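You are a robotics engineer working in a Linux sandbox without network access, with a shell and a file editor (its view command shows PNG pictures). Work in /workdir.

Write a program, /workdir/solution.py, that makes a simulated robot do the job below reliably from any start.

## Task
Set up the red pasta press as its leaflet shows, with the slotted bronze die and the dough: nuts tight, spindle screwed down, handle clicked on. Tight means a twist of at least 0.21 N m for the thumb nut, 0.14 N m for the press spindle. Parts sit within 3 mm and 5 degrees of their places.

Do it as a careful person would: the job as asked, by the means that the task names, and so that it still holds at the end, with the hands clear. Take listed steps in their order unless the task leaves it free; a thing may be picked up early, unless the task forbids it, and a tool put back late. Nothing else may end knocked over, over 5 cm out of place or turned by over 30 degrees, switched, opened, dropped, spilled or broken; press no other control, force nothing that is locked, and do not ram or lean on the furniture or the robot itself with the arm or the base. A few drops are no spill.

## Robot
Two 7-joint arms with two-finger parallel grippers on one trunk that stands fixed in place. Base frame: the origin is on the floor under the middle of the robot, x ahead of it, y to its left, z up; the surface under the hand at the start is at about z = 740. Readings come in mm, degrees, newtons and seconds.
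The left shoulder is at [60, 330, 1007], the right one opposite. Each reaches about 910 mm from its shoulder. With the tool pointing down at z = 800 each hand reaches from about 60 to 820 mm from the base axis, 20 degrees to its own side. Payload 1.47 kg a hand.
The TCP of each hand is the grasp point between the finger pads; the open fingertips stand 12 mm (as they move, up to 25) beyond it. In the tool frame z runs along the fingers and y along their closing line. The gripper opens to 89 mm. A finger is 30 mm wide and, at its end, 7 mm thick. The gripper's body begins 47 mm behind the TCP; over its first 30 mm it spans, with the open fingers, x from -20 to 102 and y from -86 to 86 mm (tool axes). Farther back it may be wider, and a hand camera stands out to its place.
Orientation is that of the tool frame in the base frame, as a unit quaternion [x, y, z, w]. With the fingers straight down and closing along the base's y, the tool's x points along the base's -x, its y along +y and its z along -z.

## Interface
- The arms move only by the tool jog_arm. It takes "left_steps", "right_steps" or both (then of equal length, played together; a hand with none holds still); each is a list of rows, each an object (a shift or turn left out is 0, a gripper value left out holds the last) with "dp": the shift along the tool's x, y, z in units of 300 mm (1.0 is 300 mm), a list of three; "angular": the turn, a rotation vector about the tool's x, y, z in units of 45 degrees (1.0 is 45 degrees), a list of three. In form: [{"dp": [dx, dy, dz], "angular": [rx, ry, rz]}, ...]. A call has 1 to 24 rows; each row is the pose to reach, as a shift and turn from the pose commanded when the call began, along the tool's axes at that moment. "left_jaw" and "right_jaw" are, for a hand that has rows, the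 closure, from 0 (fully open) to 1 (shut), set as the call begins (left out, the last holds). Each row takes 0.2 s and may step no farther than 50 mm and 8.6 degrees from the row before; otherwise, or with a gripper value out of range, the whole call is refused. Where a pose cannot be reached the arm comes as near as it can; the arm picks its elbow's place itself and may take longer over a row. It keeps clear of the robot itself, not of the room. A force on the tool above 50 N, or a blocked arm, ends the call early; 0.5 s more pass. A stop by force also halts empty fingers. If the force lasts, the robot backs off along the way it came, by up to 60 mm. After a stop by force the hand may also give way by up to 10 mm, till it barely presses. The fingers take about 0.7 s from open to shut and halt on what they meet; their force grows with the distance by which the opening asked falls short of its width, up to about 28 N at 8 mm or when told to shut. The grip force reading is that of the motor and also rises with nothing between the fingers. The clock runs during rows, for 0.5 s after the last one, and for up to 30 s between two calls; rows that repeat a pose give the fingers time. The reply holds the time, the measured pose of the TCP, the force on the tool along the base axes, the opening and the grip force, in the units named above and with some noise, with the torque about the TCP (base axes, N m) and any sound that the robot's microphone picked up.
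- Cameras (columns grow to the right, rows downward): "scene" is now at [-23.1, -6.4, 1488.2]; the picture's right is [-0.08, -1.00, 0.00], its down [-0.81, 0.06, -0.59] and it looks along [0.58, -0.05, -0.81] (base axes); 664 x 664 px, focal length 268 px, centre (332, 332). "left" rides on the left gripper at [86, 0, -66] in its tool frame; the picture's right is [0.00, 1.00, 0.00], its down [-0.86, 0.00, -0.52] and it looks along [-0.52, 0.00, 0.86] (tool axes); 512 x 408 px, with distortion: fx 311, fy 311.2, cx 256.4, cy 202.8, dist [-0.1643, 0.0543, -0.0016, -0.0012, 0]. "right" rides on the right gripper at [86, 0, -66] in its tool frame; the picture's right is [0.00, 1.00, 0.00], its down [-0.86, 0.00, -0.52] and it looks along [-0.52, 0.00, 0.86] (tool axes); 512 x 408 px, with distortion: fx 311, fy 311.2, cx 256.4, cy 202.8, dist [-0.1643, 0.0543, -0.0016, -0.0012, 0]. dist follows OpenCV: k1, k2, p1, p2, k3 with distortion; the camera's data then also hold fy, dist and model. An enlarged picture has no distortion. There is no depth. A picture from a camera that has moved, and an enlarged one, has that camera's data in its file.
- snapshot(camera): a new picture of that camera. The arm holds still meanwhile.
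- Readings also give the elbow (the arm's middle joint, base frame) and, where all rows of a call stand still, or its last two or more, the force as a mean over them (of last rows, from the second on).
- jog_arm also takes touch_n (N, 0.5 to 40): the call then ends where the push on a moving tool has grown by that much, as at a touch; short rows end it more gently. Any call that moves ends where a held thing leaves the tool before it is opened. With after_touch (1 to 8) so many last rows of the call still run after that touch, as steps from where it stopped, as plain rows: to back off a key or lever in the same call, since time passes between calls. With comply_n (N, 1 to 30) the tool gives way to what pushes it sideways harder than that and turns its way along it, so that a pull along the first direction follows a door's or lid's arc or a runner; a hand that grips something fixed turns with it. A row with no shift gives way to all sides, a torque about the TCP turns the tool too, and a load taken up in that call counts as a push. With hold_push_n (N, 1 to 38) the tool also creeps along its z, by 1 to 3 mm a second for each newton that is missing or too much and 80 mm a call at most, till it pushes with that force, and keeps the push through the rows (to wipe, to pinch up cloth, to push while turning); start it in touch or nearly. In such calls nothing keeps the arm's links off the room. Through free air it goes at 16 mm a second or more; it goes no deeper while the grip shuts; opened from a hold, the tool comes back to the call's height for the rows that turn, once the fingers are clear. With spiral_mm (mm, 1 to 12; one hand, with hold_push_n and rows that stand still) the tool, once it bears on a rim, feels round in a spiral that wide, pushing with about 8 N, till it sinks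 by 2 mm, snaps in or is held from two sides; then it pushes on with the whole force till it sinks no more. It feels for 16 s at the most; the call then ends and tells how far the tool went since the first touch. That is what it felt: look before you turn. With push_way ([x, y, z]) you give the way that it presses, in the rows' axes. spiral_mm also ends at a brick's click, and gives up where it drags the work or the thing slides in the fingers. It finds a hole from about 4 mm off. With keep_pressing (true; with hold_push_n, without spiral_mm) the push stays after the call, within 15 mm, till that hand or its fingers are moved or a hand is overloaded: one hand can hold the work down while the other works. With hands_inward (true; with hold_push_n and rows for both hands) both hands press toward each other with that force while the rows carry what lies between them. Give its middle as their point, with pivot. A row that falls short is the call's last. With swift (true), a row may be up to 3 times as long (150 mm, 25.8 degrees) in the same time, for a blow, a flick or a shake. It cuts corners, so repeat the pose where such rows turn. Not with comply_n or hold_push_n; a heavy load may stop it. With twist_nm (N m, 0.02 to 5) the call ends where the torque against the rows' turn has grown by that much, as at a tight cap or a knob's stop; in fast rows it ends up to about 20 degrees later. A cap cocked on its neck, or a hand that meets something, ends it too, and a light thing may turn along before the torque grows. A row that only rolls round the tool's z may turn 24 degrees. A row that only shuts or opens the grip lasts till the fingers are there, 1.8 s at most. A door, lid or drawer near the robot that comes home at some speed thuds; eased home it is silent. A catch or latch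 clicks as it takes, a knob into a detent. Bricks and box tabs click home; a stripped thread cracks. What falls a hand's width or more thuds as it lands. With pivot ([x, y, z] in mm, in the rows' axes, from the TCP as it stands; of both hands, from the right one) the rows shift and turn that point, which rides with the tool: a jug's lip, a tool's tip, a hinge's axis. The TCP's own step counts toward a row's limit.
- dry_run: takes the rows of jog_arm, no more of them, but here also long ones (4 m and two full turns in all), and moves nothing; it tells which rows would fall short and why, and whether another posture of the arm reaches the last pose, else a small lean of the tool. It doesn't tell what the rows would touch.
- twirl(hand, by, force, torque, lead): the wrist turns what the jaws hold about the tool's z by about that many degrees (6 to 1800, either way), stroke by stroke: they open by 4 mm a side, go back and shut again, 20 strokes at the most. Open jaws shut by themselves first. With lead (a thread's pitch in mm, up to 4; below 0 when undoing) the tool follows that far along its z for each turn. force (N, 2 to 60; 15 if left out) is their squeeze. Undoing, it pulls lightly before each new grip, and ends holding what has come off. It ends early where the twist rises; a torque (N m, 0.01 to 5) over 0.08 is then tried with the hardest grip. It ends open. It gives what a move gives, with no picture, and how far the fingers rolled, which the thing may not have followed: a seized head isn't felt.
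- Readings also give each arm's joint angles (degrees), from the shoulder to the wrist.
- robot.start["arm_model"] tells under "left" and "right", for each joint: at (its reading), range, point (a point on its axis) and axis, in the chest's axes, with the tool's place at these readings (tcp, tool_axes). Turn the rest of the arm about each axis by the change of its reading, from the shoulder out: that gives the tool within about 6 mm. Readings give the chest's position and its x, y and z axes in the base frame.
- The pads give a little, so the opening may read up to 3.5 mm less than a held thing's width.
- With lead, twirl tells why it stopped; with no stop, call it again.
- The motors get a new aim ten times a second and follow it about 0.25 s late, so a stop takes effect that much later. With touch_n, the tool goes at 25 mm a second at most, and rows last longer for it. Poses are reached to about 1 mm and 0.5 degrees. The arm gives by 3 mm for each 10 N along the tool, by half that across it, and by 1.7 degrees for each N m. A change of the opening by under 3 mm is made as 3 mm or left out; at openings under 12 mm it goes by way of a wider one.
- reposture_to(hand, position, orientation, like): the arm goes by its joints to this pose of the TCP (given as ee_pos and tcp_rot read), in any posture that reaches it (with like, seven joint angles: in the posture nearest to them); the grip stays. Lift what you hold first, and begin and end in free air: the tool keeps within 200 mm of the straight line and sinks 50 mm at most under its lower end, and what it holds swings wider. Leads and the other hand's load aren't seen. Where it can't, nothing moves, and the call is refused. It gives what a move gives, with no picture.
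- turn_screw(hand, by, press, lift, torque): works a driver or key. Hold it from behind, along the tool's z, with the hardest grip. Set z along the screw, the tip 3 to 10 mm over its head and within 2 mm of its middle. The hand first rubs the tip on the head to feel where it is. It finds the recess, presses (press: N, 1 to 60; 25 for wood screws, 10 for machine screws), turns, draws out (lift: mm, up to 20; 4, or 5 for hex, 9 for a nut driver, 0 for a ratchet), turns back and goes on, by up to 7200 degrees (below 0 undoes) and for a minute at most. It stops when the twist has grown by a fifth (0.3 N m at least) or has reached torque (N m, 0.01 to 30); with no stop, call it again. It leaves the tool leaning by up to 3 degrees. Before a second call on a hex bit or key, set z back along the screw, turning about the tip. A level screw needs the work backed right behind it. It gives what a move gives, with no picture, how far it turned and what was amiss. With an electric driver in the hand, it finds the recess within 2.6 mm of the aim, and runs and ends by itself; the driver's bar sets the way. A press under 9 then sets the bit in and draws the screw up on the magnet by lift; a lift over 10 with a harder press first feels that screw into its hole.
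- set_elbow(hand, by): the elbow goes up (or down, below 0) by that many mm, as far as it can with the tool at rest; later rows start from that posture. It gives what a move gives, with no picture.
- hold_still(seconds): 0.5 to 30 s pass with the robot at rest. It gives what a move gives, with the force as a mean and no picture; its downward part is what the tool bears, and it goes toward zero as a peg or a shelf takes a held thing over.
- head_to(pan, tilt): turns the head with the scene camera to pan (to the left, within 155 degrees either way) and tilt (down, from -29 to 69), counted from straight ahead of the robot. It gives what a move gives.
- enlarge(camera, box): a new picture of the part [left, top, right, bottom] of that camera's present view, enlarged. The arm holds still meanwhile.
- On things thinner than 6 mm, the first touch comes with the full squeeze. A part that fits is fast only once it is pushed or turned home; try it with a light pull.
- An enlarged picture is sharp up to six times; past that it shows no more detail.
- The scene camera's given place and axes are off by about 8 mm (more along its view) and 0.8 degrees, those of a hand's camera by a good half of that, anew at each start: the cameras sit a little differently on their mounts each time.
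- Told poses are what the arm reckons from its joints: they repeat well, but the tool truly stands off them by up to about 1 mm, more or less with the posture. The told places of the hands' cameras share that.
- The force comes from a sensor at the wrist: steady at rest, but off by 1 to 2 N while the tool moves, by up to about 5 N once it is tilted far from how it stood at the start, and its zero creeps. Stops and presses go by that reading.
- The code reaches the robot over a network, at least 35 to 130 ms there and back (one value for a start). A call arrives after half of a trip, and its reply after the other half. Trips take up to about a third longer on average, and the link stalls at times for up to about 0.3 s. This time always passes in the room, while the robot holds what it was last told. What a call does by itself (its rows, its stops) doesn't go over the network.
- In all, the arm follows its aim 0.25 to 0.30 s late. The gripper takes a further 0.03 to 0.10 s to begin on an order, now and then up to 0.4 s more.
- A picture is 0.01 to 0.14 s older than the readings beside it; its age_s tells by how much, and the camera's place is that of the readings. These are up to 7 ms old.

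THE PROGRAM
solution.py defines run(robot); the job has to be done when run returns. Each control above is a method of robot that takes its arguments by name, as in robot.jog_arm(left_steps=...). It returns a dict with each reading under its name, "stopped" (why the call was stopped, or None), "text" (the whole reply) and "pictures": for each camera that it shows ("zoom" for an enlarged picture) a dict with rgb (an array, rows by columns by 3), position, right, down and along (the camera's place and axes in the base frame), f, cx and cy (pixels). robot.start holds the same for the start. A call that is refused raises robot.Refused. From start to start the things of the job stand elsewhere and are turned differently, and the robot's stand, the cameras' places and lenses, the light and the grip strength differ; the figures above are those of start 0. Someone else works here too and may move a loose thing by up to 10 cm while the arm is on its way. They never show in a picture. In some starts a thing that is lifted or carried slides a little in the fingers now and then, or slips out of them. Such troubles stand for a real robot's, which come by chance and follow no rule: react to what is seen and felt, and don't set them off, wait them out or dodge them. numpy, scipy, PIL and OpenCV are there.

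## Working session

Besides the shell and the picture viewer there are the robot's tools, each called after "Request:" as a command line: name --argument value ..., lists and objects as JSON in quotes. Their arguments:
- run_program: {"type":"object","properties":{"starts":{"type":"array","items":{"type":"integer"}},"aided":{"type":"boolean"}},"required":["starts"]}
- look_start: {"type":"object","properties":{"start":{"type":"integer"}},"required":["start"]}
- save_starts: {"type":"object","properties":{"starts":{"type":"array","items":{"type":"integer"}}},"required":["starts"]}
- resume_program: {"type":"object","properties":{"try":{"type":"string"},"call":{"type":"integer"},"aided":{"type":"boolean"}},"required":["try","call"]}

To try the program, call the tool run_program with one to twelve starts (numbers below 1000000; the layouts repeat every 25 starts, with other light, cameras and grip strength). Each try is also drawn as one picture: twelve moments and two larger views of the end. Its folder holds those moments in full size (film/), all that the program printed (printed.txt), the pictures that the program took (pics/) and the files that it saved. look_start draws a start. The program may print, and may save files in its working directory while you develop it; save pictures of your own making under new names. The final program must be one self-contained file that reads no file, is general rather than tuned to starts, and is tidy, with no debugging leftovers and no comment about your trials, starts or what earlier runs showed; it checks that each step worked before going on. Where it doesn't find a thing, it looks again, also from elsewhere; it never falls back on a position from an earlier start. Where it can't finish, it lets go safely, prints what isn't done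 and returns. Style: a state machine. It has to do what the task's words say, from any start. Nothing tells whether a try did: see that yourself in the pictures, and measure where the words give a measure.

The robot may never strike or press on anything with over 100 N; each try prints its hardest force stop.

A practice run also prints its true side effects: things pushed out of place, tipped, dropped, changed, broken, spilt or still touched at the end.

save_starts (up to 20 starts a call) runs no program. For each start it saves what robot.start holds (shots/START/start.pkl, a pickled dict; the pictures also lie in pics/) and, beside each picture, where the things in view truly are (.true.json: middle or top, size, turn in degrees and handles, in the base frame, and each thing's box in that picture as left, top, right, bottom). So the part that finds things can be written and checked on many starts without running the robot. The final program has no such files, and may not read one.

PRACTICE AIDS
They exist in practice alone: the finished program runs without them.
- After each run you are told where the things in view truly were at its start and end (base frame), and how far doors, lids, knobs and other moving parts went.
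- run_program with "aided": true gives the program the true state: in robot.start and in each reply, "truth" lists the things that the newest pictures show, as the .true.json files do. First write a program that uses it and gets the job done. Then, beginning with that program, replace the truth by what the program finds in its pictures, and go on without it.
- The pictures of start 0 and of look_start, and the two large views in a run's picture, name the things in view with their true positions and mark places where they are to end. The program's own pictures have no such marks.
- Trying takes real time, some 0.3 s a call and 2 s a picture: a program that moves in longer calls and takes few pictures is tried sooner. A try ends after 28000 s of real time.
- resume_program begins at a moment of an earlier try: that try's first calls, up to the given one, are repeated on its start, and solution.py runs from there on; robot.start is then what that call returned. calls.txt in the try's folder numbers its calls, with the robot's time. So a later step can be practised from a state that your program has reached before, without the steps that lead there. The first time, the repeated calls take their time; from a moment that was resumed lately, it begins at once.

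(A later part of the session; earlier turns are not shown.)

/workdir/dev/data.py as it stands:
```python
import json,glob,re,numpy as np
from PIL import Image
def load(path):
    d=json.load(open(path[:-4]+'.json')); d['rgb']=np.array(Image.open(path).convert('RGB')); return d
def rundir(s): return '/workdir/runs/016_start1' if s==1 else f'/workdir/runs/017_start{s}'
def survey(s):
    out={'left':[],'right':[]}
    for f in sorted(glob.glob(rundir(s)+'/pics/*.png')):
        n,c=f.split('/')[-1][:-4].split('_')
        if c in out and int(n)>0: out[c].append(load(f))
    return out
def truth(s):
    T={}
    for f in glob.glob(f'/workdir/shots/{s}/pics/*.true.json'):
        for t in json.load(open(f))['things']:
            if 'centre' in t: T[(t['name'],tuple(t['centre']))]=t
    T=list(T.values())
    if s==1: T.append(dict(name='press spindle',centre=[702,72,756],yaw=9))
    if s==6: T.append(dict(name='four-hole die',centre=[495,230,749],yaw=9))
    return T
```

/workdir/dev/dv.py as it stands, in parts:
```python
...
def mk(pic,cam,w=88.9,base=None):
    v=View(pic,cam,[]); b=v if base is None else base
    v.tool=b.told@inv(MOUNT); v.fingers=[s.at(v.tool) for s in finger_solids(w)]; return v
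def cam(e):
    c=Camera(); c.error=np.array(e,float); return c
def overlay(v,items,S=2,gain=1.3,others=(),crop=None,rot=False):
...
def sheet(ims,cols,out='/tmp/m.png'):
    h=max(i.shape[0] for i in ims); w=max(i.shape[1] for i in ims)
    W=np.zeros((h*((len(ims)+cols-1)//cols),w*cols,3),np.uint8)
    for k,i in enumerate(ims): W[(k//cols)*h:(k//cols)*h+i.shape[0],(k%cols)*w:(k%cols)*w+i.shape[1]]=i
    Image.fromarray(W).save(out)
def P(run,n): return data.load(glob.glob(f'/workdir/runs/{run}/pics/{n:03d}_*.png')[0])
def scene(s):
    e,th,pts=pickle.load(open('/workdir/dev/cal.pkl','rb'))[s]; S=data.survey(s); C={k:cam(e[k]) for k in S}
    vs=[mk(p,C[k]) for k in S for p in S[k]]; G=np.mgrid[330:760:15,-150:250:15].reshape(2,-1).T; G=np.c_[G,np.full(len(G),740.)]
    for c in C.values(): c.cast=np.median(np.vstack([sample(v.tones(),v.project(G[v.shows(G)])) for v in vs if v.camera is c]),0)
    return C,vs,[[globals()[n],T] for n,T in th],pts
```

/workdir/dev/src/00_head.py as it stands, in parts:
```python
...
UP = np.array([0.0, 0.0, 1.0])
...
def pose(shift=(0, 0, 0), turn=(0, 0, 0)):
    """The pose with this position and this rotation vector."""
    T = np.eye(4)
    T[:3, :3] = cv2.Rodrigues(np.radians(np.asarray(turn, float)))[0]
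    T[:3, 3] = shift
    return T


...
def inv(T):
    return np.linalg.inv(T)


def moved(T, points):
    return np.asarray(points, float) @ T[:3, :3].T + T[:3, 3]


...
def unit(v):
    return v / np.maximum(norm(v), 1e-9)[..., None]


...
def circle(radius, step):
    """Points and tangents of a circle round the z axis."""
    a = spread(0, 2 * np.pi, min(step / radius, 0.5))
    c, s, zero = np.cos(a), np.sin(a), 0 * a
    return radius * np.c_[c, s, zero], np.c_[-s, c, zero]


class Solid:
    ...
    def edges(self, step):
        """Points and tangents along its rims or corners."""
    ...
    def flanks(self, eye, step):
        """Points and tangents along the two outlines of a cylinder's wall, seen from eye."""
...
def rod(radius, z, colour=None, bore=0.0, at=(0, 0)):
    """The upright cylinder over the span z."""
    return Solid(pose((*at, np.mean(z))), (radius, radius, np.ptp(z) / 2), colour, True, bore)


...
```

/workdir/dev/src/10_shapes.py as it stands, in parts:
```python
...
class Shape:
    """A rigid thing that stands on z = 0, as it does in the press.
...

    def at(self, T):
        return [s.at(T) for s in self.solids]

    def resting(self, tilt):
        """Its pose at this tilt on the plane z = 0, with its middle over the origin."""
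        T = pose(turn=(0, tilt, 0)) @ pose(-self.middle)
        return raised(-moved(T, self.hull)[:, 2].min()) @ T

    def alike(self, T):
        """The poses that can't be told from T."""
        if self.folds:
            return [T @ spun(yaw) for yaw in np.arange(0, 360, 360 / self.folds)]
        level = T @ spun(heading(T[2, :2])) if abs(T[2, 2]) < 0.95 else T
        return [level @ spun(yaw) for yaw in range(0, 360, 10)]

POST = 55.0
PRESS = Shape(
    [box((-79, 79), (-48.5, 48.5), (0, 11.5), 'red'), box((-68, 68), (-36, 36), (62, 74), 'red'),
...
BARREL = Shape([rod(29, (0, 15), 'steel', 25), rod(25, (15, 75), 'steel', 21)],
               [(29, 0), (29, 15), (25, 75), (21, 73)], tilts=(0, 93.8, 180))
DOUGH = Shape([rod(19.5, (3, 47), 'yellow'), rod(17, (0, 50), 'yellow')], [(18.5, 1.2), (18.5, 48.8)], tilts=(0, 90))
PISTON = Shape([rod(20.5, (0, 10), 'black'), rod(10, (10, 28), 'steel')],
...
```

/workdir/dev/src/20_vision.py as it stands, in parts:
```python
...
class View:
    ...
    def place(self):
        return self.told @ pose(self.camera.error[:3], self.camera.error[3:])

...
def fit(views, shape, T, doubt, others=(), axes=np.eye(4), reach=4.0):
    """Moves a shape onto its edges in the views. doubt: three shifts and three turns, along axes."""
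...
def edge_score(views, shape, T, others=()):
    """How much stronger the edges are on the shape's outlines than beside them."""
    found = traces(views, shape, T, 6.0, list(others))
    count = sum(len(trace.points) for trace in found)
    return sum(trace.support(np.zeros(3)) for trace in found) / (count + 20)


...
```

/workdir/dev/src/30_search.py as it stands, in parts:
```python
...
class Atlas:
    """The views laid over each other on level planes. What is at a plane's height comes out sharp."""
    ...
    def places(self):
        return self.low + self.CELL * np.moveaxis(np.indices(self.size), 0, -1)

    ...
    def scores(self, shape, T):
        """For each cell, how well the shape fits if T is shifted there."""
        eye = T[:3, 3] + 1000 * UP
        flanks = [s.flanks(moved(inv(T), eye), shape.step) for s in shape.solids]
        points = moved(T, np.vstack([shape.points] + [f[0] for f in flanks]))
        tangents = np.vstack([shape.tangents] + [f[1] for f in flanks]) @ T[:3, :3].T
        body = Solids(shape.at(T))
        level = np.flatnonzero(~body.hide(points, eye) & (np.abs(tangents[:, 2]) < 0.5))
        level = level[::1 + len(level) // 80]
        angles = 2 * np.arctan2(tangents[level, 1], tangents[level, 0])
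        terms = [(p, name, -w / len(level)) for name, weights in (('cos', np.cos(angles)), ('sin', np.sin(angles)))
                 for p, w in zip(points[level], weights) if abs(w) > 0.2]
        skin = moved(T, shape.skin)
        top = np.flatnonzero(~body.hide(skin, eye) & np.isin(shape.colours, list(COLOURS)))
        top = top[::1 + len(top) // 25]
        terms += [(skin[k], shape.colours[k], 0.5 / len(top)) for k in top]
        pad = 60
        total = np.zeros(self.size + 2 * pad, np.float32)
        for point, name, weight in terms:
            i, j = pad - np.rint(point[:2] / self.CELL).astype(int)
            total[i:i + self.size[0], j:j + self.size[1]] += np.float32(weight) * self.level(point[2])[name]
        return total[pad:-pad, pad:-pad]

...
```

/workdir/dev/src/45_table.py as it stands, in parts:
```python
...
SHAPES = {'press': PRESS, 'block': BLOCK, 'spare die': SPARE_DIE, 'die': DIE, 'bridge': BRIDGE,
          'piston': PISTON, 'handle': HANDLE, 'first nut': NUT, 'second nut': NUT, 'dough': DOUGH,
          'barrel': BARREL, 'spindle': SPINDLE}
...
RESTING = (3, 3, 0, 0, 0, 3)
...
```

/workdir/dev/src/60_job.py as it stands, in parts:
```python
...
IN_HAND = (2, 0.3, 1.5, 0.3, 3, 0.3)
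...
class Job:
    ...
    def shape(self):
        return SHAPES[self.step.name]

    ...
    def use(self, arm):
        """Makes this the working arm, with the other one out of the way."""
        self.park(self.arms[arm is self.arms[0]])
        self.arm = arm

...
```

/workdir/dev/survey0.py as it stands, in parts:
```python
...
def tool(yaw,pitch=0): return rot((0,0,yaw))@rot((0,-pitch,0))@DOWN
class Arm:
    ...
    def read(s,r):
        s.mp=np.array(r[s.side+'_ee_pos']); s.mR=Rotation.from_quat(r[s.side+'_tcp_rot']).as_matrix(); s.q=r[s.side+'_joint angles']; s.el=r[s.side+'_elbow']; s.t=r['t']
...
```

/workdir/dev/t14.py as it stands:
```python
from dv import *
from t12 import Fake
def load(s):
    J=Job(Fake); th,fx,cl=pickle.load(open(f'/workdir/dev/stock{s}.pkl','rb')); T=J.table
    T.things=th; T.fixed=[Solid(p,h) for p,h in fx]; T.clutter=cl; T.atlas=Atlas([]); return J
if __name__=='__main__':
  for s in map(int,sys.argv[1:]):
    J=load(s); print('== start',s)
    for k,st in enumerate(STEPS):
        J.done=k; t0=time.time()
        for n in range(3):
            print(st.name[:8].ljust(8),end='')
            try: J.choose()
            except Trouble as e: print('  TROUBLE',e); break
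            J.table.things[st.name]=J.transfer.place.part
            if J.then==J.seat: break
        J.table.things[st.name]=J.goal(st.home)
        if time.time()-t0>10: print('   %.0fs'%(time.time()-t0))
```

```bash
cd /workdir; ls runs/018_start0/pics/*.png | tr '\n' ' '; cat dev/mont.py; head -30 runs/018_start0/calls.txt | cut -c1-200; python3 - <<'E'
import glob,numpy as np
from PIL import Image
fs=[f for f in sorted(glob.glob('/workdir/runs/018_start0/pics/*.png'))][-18:]
W=Image.new('RGB',(6*300,3*300))
for k,f in enumerate(fs):
    im=Image.open(f); print(f[-16:],im.size); im.thumbnail((300,300)); W.paste(im,((k%6)*300,(k//6)*300))
W.save('/tmp/m.png')
E
```

```text
runs/018_start0/pics/000_left.png runs/018_start0/pics/000_right.png runs/018_start0/pics/000_scene.png runs/018_start0/pics/005_left.png runs/018_start0/pics/008_left.png runs/018_start0/pics/010_left.png runs/018_start0/pics/013_left.png runs/018_start0/pics/015_left.png runs/018_start0/pics/017_left.png runs/018_start0/pics/020_left.png runs/018_start0/pics/025_right.png runs/018_start0/pics/028_right.png runs/018_start0/pics/030_right.png runs/018_start0/pics/033_right.png runs/018_start0/pics/035_right.png runs/018_start0/pics/037_right.png runs/018_start0/pics/040_right.png runs/018_start0/pics/044_left.png runs/018_start0/pics/045_zoom.png runs/018_start0/pics/053_left.png runs/018_start0/pics/054_zoom.png runs/018_start0/pics/063_left.png runs/018_start0/pics/064_zoom.png runs/018_start0/pics/068_left.png runs/018_start0/pics/069_zoom.png runs/018_start0/pics/078_left.png runs/018_start0/pics/079_zoom.png runs/018_start0/pics/088_left.png runs/018_start0/pics/089_zoom.png runs/018_start0/pics/092_left.png runs/018_start0/pics/093_zoom.png runs/018_start0/pics/100_left.png runs/018_start0/pics/101_zoom.png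 runs/018_start0/pics/110_left.png runs/018_start0/pics/111_zoom.png import sys
from PIL import Image
def mont(files, cols, out='/tmp/m.png', w=None, rot=False):
    ims=[Image.open(f).convert('RGB') for f in files]
    if rot: ims=[i.rotate(180) for i in ims]
    if w: ims=[i.resize((w,int(i.height*w/i.width)),Image.LANCZOS) for i in ims]
    cw=max(i.width for i in ims); ch=max(i.height for i in ims)
    W=Image.new('RGB',(cw*cols,ch*((len(ims)+cols-1)//cols)))
    for k,i in enumerate(ims): W.paste(i,((k%cols)*cw,(k//cols)*ch))
    W.save(out)
if __name__=='__main__':
    a=sys.argv[1:]; rot='-r' in a; a=[x for x in a if x!='-r']
    mont(a[2:],int(a[0]),w=int(a[1]) or None,rot=rot)
1 4.6 s jog_arm
2 7.4 s jog_arm
3 9.4 s jog_arm
4 9.5 s snapshot
5 13.3 s jog_arm
6 13.4 s snapshot
7 17.4 s jog_arm
8 17.5 s snapshot
9 20.3 s jog_arm
10 20.3 s snapshot
11 22.6 s jog_arm
12 22.6 s snapshot
13 25.0 s jog_arm
14 25.1 s snapshot
15 29.7 s jog_arm
16 29.8 s snapshot
17 34.2 s jog_arm
18 38.9 s jog_arm
19 41.2 s jog_arm
20 41.4 s snapshot
21 45.2 s jog_arm
22 45.2 s snapshot
23 49.3 s jog_arm
24 49.3 s snapshot
25 52.3 s jog_arm
26 52.4 s snapshot
27 54.6 s jog_arm
28 54.6 s snapshot
29 57.0 s jog_arm
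30 57.1 s snapshot
ics/044_left.png (512, 408)
ics/045_zoom.png (512, 410)
ics/053_left.png (512, 408)
ics/054_zoom.png (512, 410)
ics/063_left.png (512, 408)
ics/064_zoom.png (512, 410)
ics/068_left.png (512, 408)
ics/069_zoom.png (512, 410)
ics/078_left.png (512, 408)
ics/079_zoom.png (512, 410)
ics/088_left.png (512, 408)
ics/089_zoom.png (512, 410)
ics/092_left.png (512, 408)
ics/093_zoom.png (512, 410)
ics/100_left.png (512, 408)
ics/101_zoom.png (512, 410)
ics/110_left.png (512, 408)
ics/111_zoom.png (512, 410)
```

View /tmp/m.png

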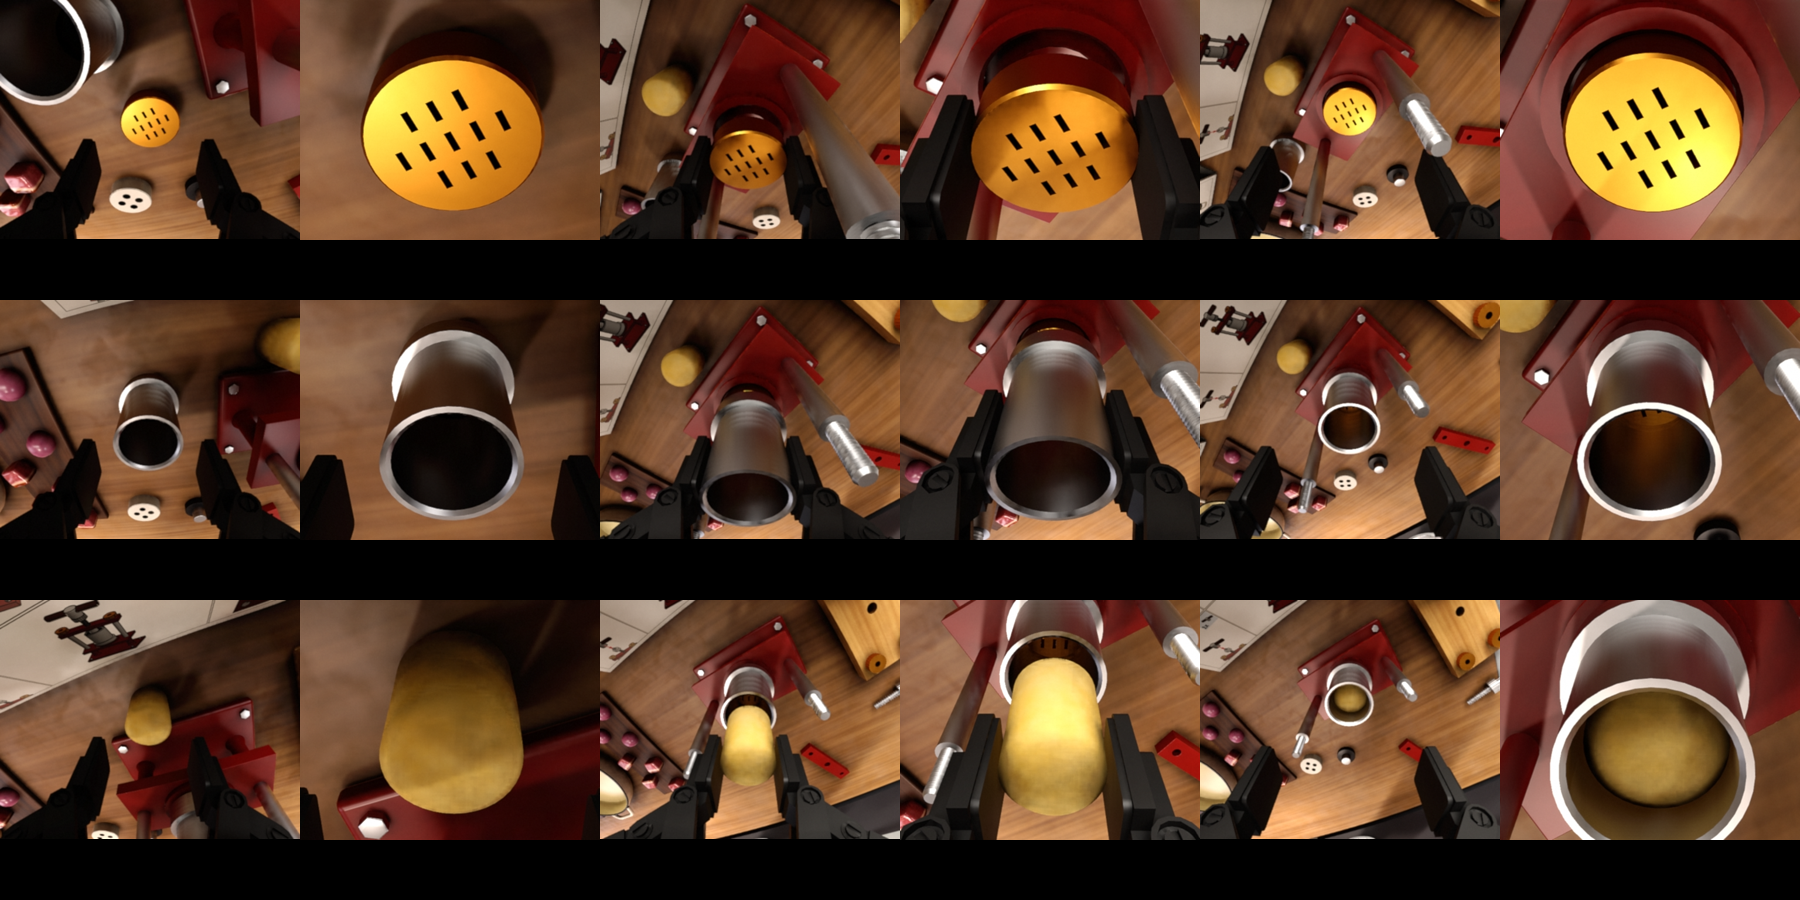

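```bash
cd /workdir/dev; export OMP_NUM_THREADS=1; python3 - <<'E'
p='src/10_shapes.py'; s=open(p).read()
s=s.replace('''    def at(self, T):
        return [s.at(T) for s in self.solids]

    def resting(self, tilt):''','''    def at(self, T):
        return [s.at(T) for s in self.solids]

    def lines(self, T, eye):
        """Points and tangents of its edges and outlines at pose T, for a view from eye."""
        eye = moved(inv(T), eye)
        points, tangents = map(np.vstack, zip(self.rims(eye), *[s.flanks(eye, self.step) for s in self.solids]))
        return moved(T, points), tangents @ T[:3, :3].T

    def rims(self, eye):
        return self.points, self.tangents

    def resting(self, tilt):''')
s=s.replace('''POST = 55.0
''','''class Lump(Shape):
    """A cylinder with well rounded ends, of which pictures show only the outline."""

    def __init__(self, radius, height, rounding, colour, **options):
        super().__init__([rod(radius, (rounding, height - rounding), colour),
                          rod(radius - rounding, (0, height), colour)], **options)
        self.core, self.rounding = circle(radius - rounding, 2.0)[0], rounding

    def rims(self, eye):
        outward, sight = unit(self.core), eye - self.middle - self.core
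        normals = unit(np.cross(np.cross(outward, UP), sight)) * np.sign(-sight[:, 2:] + 1e-9)
        points = self.core + self.middle + (self.middle - self.rounding * UP) * np.sign(normals[:, 2:])
        return points + self.rounding * normals, unit(np.cross(normals, sight))


POST = 55.0
''')
s=s.replace("DOUGH = Shape([rod(19.5, (3, 47), 'yellow'), rod(17, (0, 50), 'yellow')], [(18.5, 1.2), (18.5, 48.8)], tilts=(0, 90))","DOUGH = Lump(19.5, 50, 7.0, 'yellow', tilts=(0, 90))")
open(p,'w').write(s)
p='src/20_vision.py'; s=open(p).read()
s=s.replace('''        flanks = [s.flanks(moved(inv(T), eye), shape.step) for s in shape.solids]
        points = moved(T, np.vstack([shape.points] + [f[0] for f in flanks]))
        tangents = np.vstack([shape.tangents] + [f[1] for f in flanks]) @ T[:3, :3].T
''','''        points, tangents = shape.lines(T, eye)
''')
open(p,'w').write(s)
p='src/30_search.py'; s=open(p).read()
s=s.replace('''        flanks = [s.flanks(moved(inv(T), eye), shape.step) for s in shape.solids]
        points = moved(T, np.vstack([shape.points] + [f[0] for f in flanks]))
        tangents = np.vstack([shape.tangents] + [f[1] for f in flanks]) @ T[:3, :3].T
''','''        points, tangents = shape.lines(T, eye)
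''')
open(p,'w').write(s)
E
cat > t15.py <<'E'
from dv import *
C=cam([2.1, 6.06, -2.79, 0.34, -0.38, -0.06])
r='018_start0'
w=mk(P(r,92),C,55); z=mk(P(r,93),C,55,w); w2=mk(P(r,110),C); z2=mk(P(r,111),C,base=w2)
C2,vs,th,_=scene(0)
ims=[]
for R,H,ro in [(19.5,50,5),(19.5,50,7),(19.5,50,9),(19.5,50,11),(19,50,7),(19,50,9),(20,50,9),(19.5,48,8),(19.5,52,10)]:
    D=Lump(R,H,ro,'yellow'); X=fit([z],D,pose((715.6,63.5,740)),RESTING); Y=fit(vs,D,X,RESTING); print(R,H,ro,X[:2,3],edge_score([z],D,X),Y[:2,3],edge_score(vs,D,Y))
    if ro in(7,9) and R==19.5: ims.append(overlay(z,[(D,X)],1.5))
sheet(ims,2)
E
python3 t15.py
```

```text
19.5 50 5 [715.49  63.68] 0.34148687 [715.7   63.67] 0.19249529
19.5 50 7 [714.47  63.99] 0.29005173 [715.81  63.85] 0.17797697
19.5 50 9 [713.37  64.09] 0.24034674 [715.89  63.92] 0.16451366
19.5 50 11 [712.25  64.21] 0.18902951 [715.84  63.92] 0.1307146
19 50 7 [713.74  63.54] 0.18924004 [715.97  63.98] 0.16038138
19 50 9 [712.71  63.66] 0.19032687 [715.98  64.04] 0.14032088
20 50 9 [713.56  64.42] 0.28951836 [715.87  63.83] 0.17151588
19.5 48 8 [712.27  64.2 ] 0.20164602 [715.89  63.96] 0.13401712
19.5 52 10 [714.46  63.94] 0.26358494 [715.81  63.85] 0.17490257
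```

View /tmp/m.png

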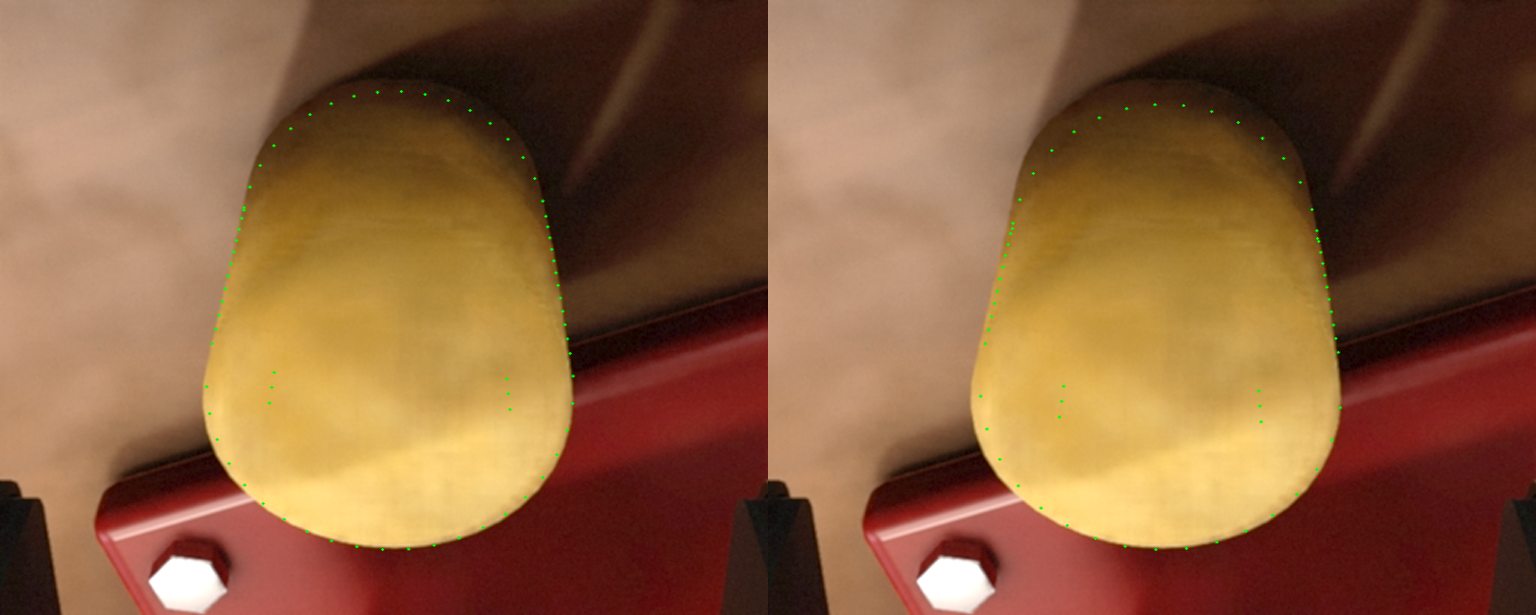

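```bash
cd /workdir/dev; export OMP_NUM_THREADS=1; cat > t15.py <<'E'
from dv import *
C=cam([2.1, 6.06, -2.79, 0.34, -0.38, -0.06])
r='018_start0'
w=mk(P(r,92),C,55); z=mk(P(r,93),C,55,w); w2=mk(P(r,110),C); z2=mk(P(r,111),C,base=w2); w3=mk(P(r,100),C,35); z3=mk(P(r,101),C,35,w3)
C2,vs,th,_=scene(0)
ims=[]
old=Shape([rod(19.5, (3, 47), 'yellow'), rod(17, (0, 50), 'yellow')], [(18.5, 1.2), (18.5, 48.8)])
for R,H,ro in [(0,0,0),(19.5,50,3),(19.5,50,4),(19.5,50,5),(19.8,50,4),(19.8,50,5),(19.5,51,5)]:
    D=Lump(R,H,ro,'yellow') if R else old
    X=fit([z],D,pose((715.6,63.5,740)),RESTING); Y=fit(vs,D,X,RESTING); 
    B=pose(w3.tool[:3,3]-UP*56); I=fit([w3,z3],D,B,IN_HAND,(),w3.tool)
    o=BARREL.at(pose((639.7,40.4,822))); K=fit([w2,z2],D,pose((639.7,40.4,832)),(2,2,0,0,0,0),o)
    print(R,H,ro,X[:2,3],'%.2f'%edge_score([z],D,X),Y[:2,3],'%.2f'%edge_score(vs,D,Y),(I-B)[:3,3],I[:2,2],'%.2f'%edge_score([z3],D,I),K[:2,3],'%.2f'%edge_score([z2],D,K,o))
    if ro in(0,4) and R<19.6: ims+=[overlay(z,[(D,X)],1),overlay(z3,[(D,I)],1),overlay(z2,[(D,K)],1,others=o)]
sheet(ims,3)
E
python3 t15.py
```

```text
0 0 0 [715.75  63.55] 0.29 [715.57  63.63] 0.21 [-0.87  0.53 -2.36] [ 0.03 -0.02] 0.13 [641.35  37.36] 0.14
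19.5 50 3 [716.26  63.53] 0.32 [715.49  63.53] 0.20 [-2.15  1.28 -4.25] [ 0.02 -0.01] 0.18 [641.71  37.06] 0.15
19.5 50 4 [715.6   63.68] 0.34 [715.6   63.59] 0.19 [-1.29  0.68 -2.81] [ 0.02 -0.01] 0.17 [641.39  37.24] 0.14
19.5 50 5 [715.49  63.68] 0.34 [715.7   63.67] 0.19 [-0.21  0.07 -1.  ] [ 0.03 -0.02] 0.17 [641.07  37.47] 0.12
19.8 50 4 [715.95  63.87] 0.27 [715.51  63.56] 0.19 [-1.85  1.   -3.27] [ 0.03 -0.02] 0.17 [641.52  36.97] 0.13
19.8 50 5 [715.46  63.87] 0.31 [715.63  63.62] 0.19 [-0.85  0.53 -2.11] [ 0.02 -0.01] 0.17 [641.36  37.37] 0.12
19.5 51 5 [715.82  63.63] 0.34 [715.59  63.58] 0.19 [-0.91  0.56 -3.06] [ 0.01 -0.01] 0.17 [641.55  37.28] 0.13
```

View /tmp/m.png

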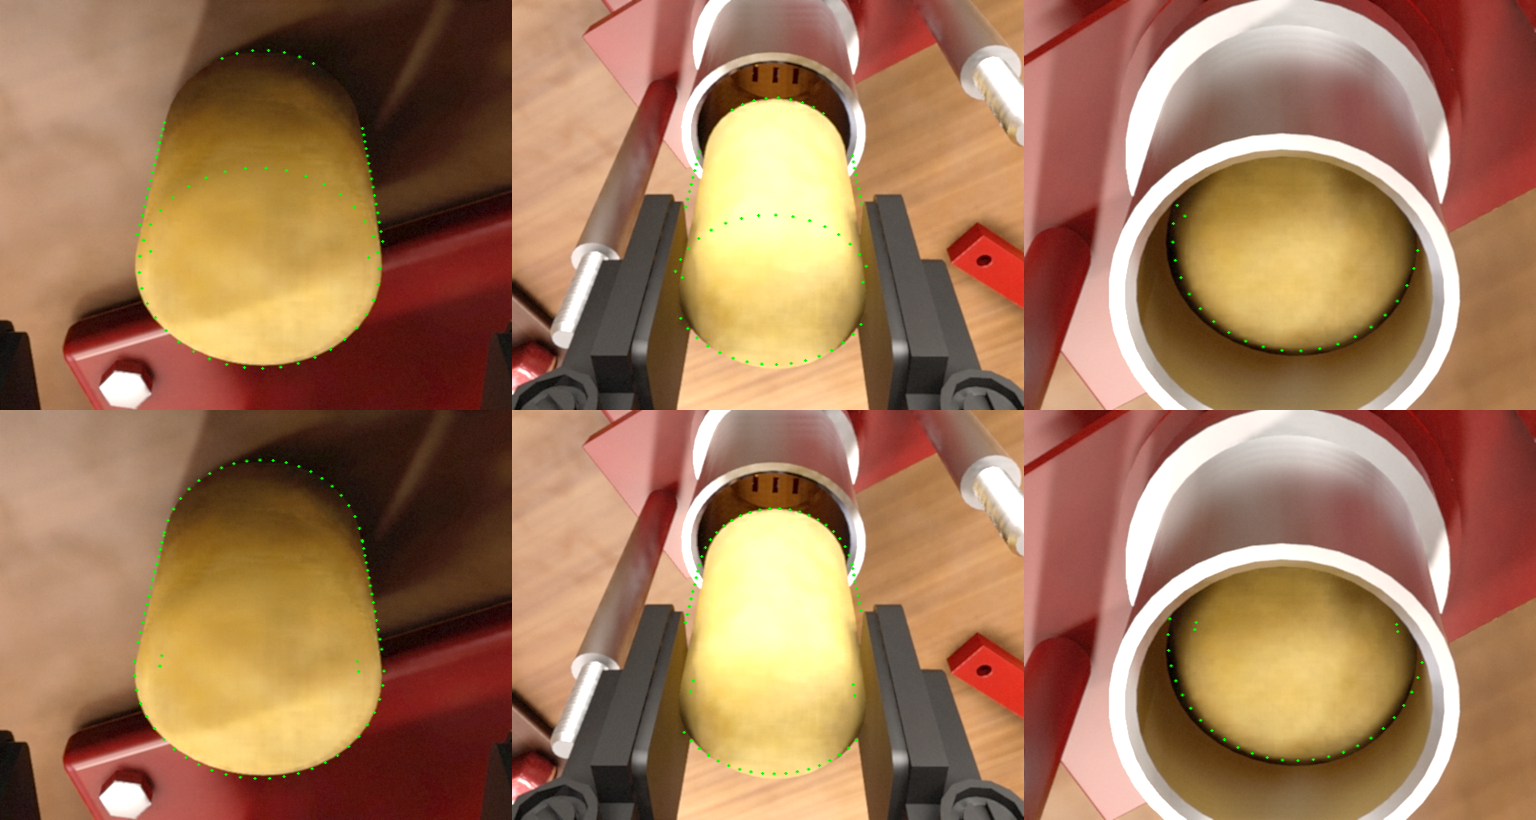

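```bash
cd /workdir/dev; export OMP_NUM_THREADS=1; python3 - <<'E'
p='src/10_shapes.py'; s=open(p).read()
a=s.index("class Lump"); b=s.index("POST = 55.0")
s=s[:a]+s[b:]
s=s.replace("DOUGH = Lump(19.5, 50, 7.0, 'yellow', tilts=(0, 90))","DOUGH = Shape([rod(19.5, (4, 46), 'yellow'), rod(17.3, (0, 50), 'yellow')], [(18.3, 1.3), (18.3, 48.7)], tilts=(0, 90))")
s=s.replace('''        eye = moved(inv(T), eye)
        points, tangents = map(np.vstack, zip(self.rims(eye), *[s.flanks(eye, self.step) for s in self.solids]))
        return moved(T, points), tangents @ T[:3, :3].T

    def rims(self, eye):
        return self.points, self.tangents
''','''        flanks = [s.flanks(moved(inv(T), eye), self.step) for s in self.solids]
        points, tangents = map(np.vstack, zip((self.points, self.tangents), *flanks))
        return moved(T, points), tangents @ T[:3, :3].T
''')
open(p,'w').write(s)
E
cat > t16.py <<'E'
from dv import *
from t14 import load
import matplotlib; matplotlib.use('Agg'); import matplotlib.pyplot as plt
fig,ax=plt.subplots(3,5,figsize=(20,12)); ax=ax.ravel()
for s in range(13):
    J=load(s); a=ax[s]
    for n,T in J.table.things.items():
        for so in SHAPES[n].at(T):
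            p=so.edges(2)[0]; a.plot(-p[:,1],p[:,0],'.',ms=1,color={'press':'r','block':'tan','spindle':'b','bridge':'m','dough':'gold'}.get(n,'k'))
    pl=Atlas([]).places(); m=J.table.clutter==0; a.plot(-pl[m][:,1],pl[m][:,0],'.',ms=1,color='g')
    f=J.table.fixed[1]; o=f.place[:3,3]-f.place[:3,0]*100; n=f.place[:3,0]; ys=np.array([-300,400]); a.plot(-ys,o[0]-((ys-o[1])*n[1]+(740-o[2])*n[2])/n[0],'c')
    a.set_aspect('equal'); a.set_xlim(-400,400); a.set_ylim(280,880); a.set_title(s)
plt.tight_layout(); plt.savefig('/tmp/m.png',dpi=90)
E
python3 t16.py
```

```text
Traceback (most recent call last):
  File "/workdir/dev/t16.py", line 3, in <module>
    import matplotlib; matplotlib.use('Agg'); import matplotlib.pyplot as plt
    ^^^^^^^^^^^^^^^^^
ModuleNotFoundError: No module named 'matplotlib'
```

View /tmp/m.png

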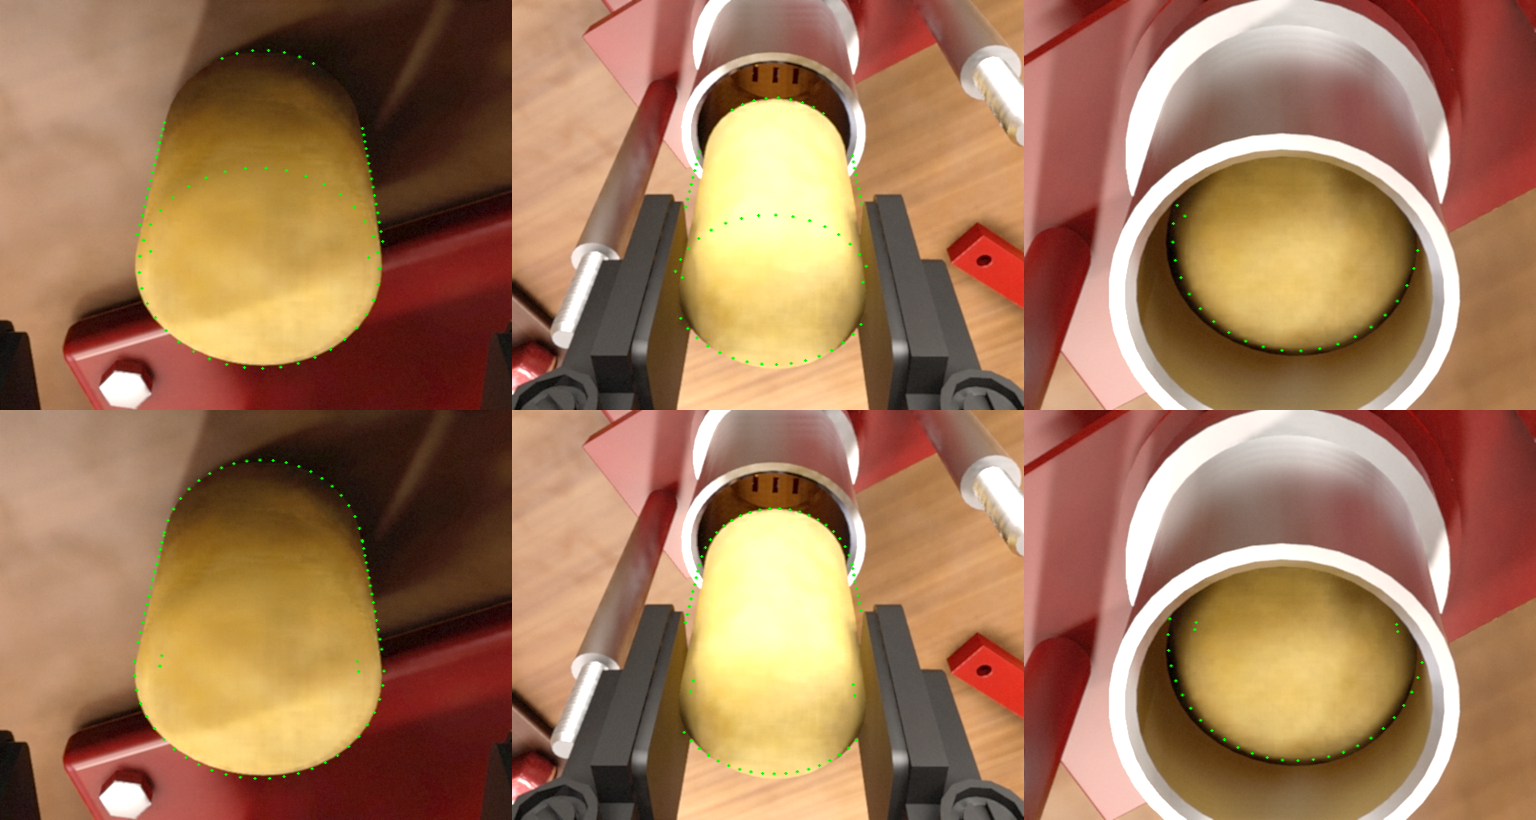

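```bash
cd /workdir/dev; export OMP_NUM_THREADS=1; cat > t16.py <<'E'
from dv import *
from t14 import load
def plan_map(T,title='',k=0.55,extra=()):
    im=np.full((int(560*k),int(760*k),3),255,np.uint8)
    def dots(p,c):
        u=np.rint(np.c_[380-p[:,1],860-p[:,0]]*k).astype(int); u=u[(u>=0).all(1)&(u<im.shape[1::-1]).all(1)]; im[u[:,1],u[:,0]]=c
    pl=Atlas([]).places(); dots(pl[T.clutter==0],(0,200,0))
    for n,X in T.things.items():
        for so in SHAPES[n].at(X): dots(so.edges(1)[0],{'press':(255,0,0),'block':(200,150,60),'spindle':(0,0,255),'bridge':(255,0,255),'dough':(220,200,0)}.get(n,(0,0,0)))
    f=T.fixed[1]; o=f.place[:3,3]-f.place[:3,0]*100; n=f.place[:3,0]; ys=np.arange(-400,400.); dots(np.c_[o[0]-((ys-o[1])*n[1]+(740-o[2])*n[2])/n[0],ys],(0,200,200))
    for p in extra: dots(p,(100,100,100))
    cv2.putText(im,str(title),(5,20),0,.7,(0,0,0),2); im[:,-1]=0; im[-1]=0; return im
if __name__=='__main__': sheet([plan_map(load(s).table,s) for s in range(13)],4)
E
python3 t16.py
```

```text
(no output)
```

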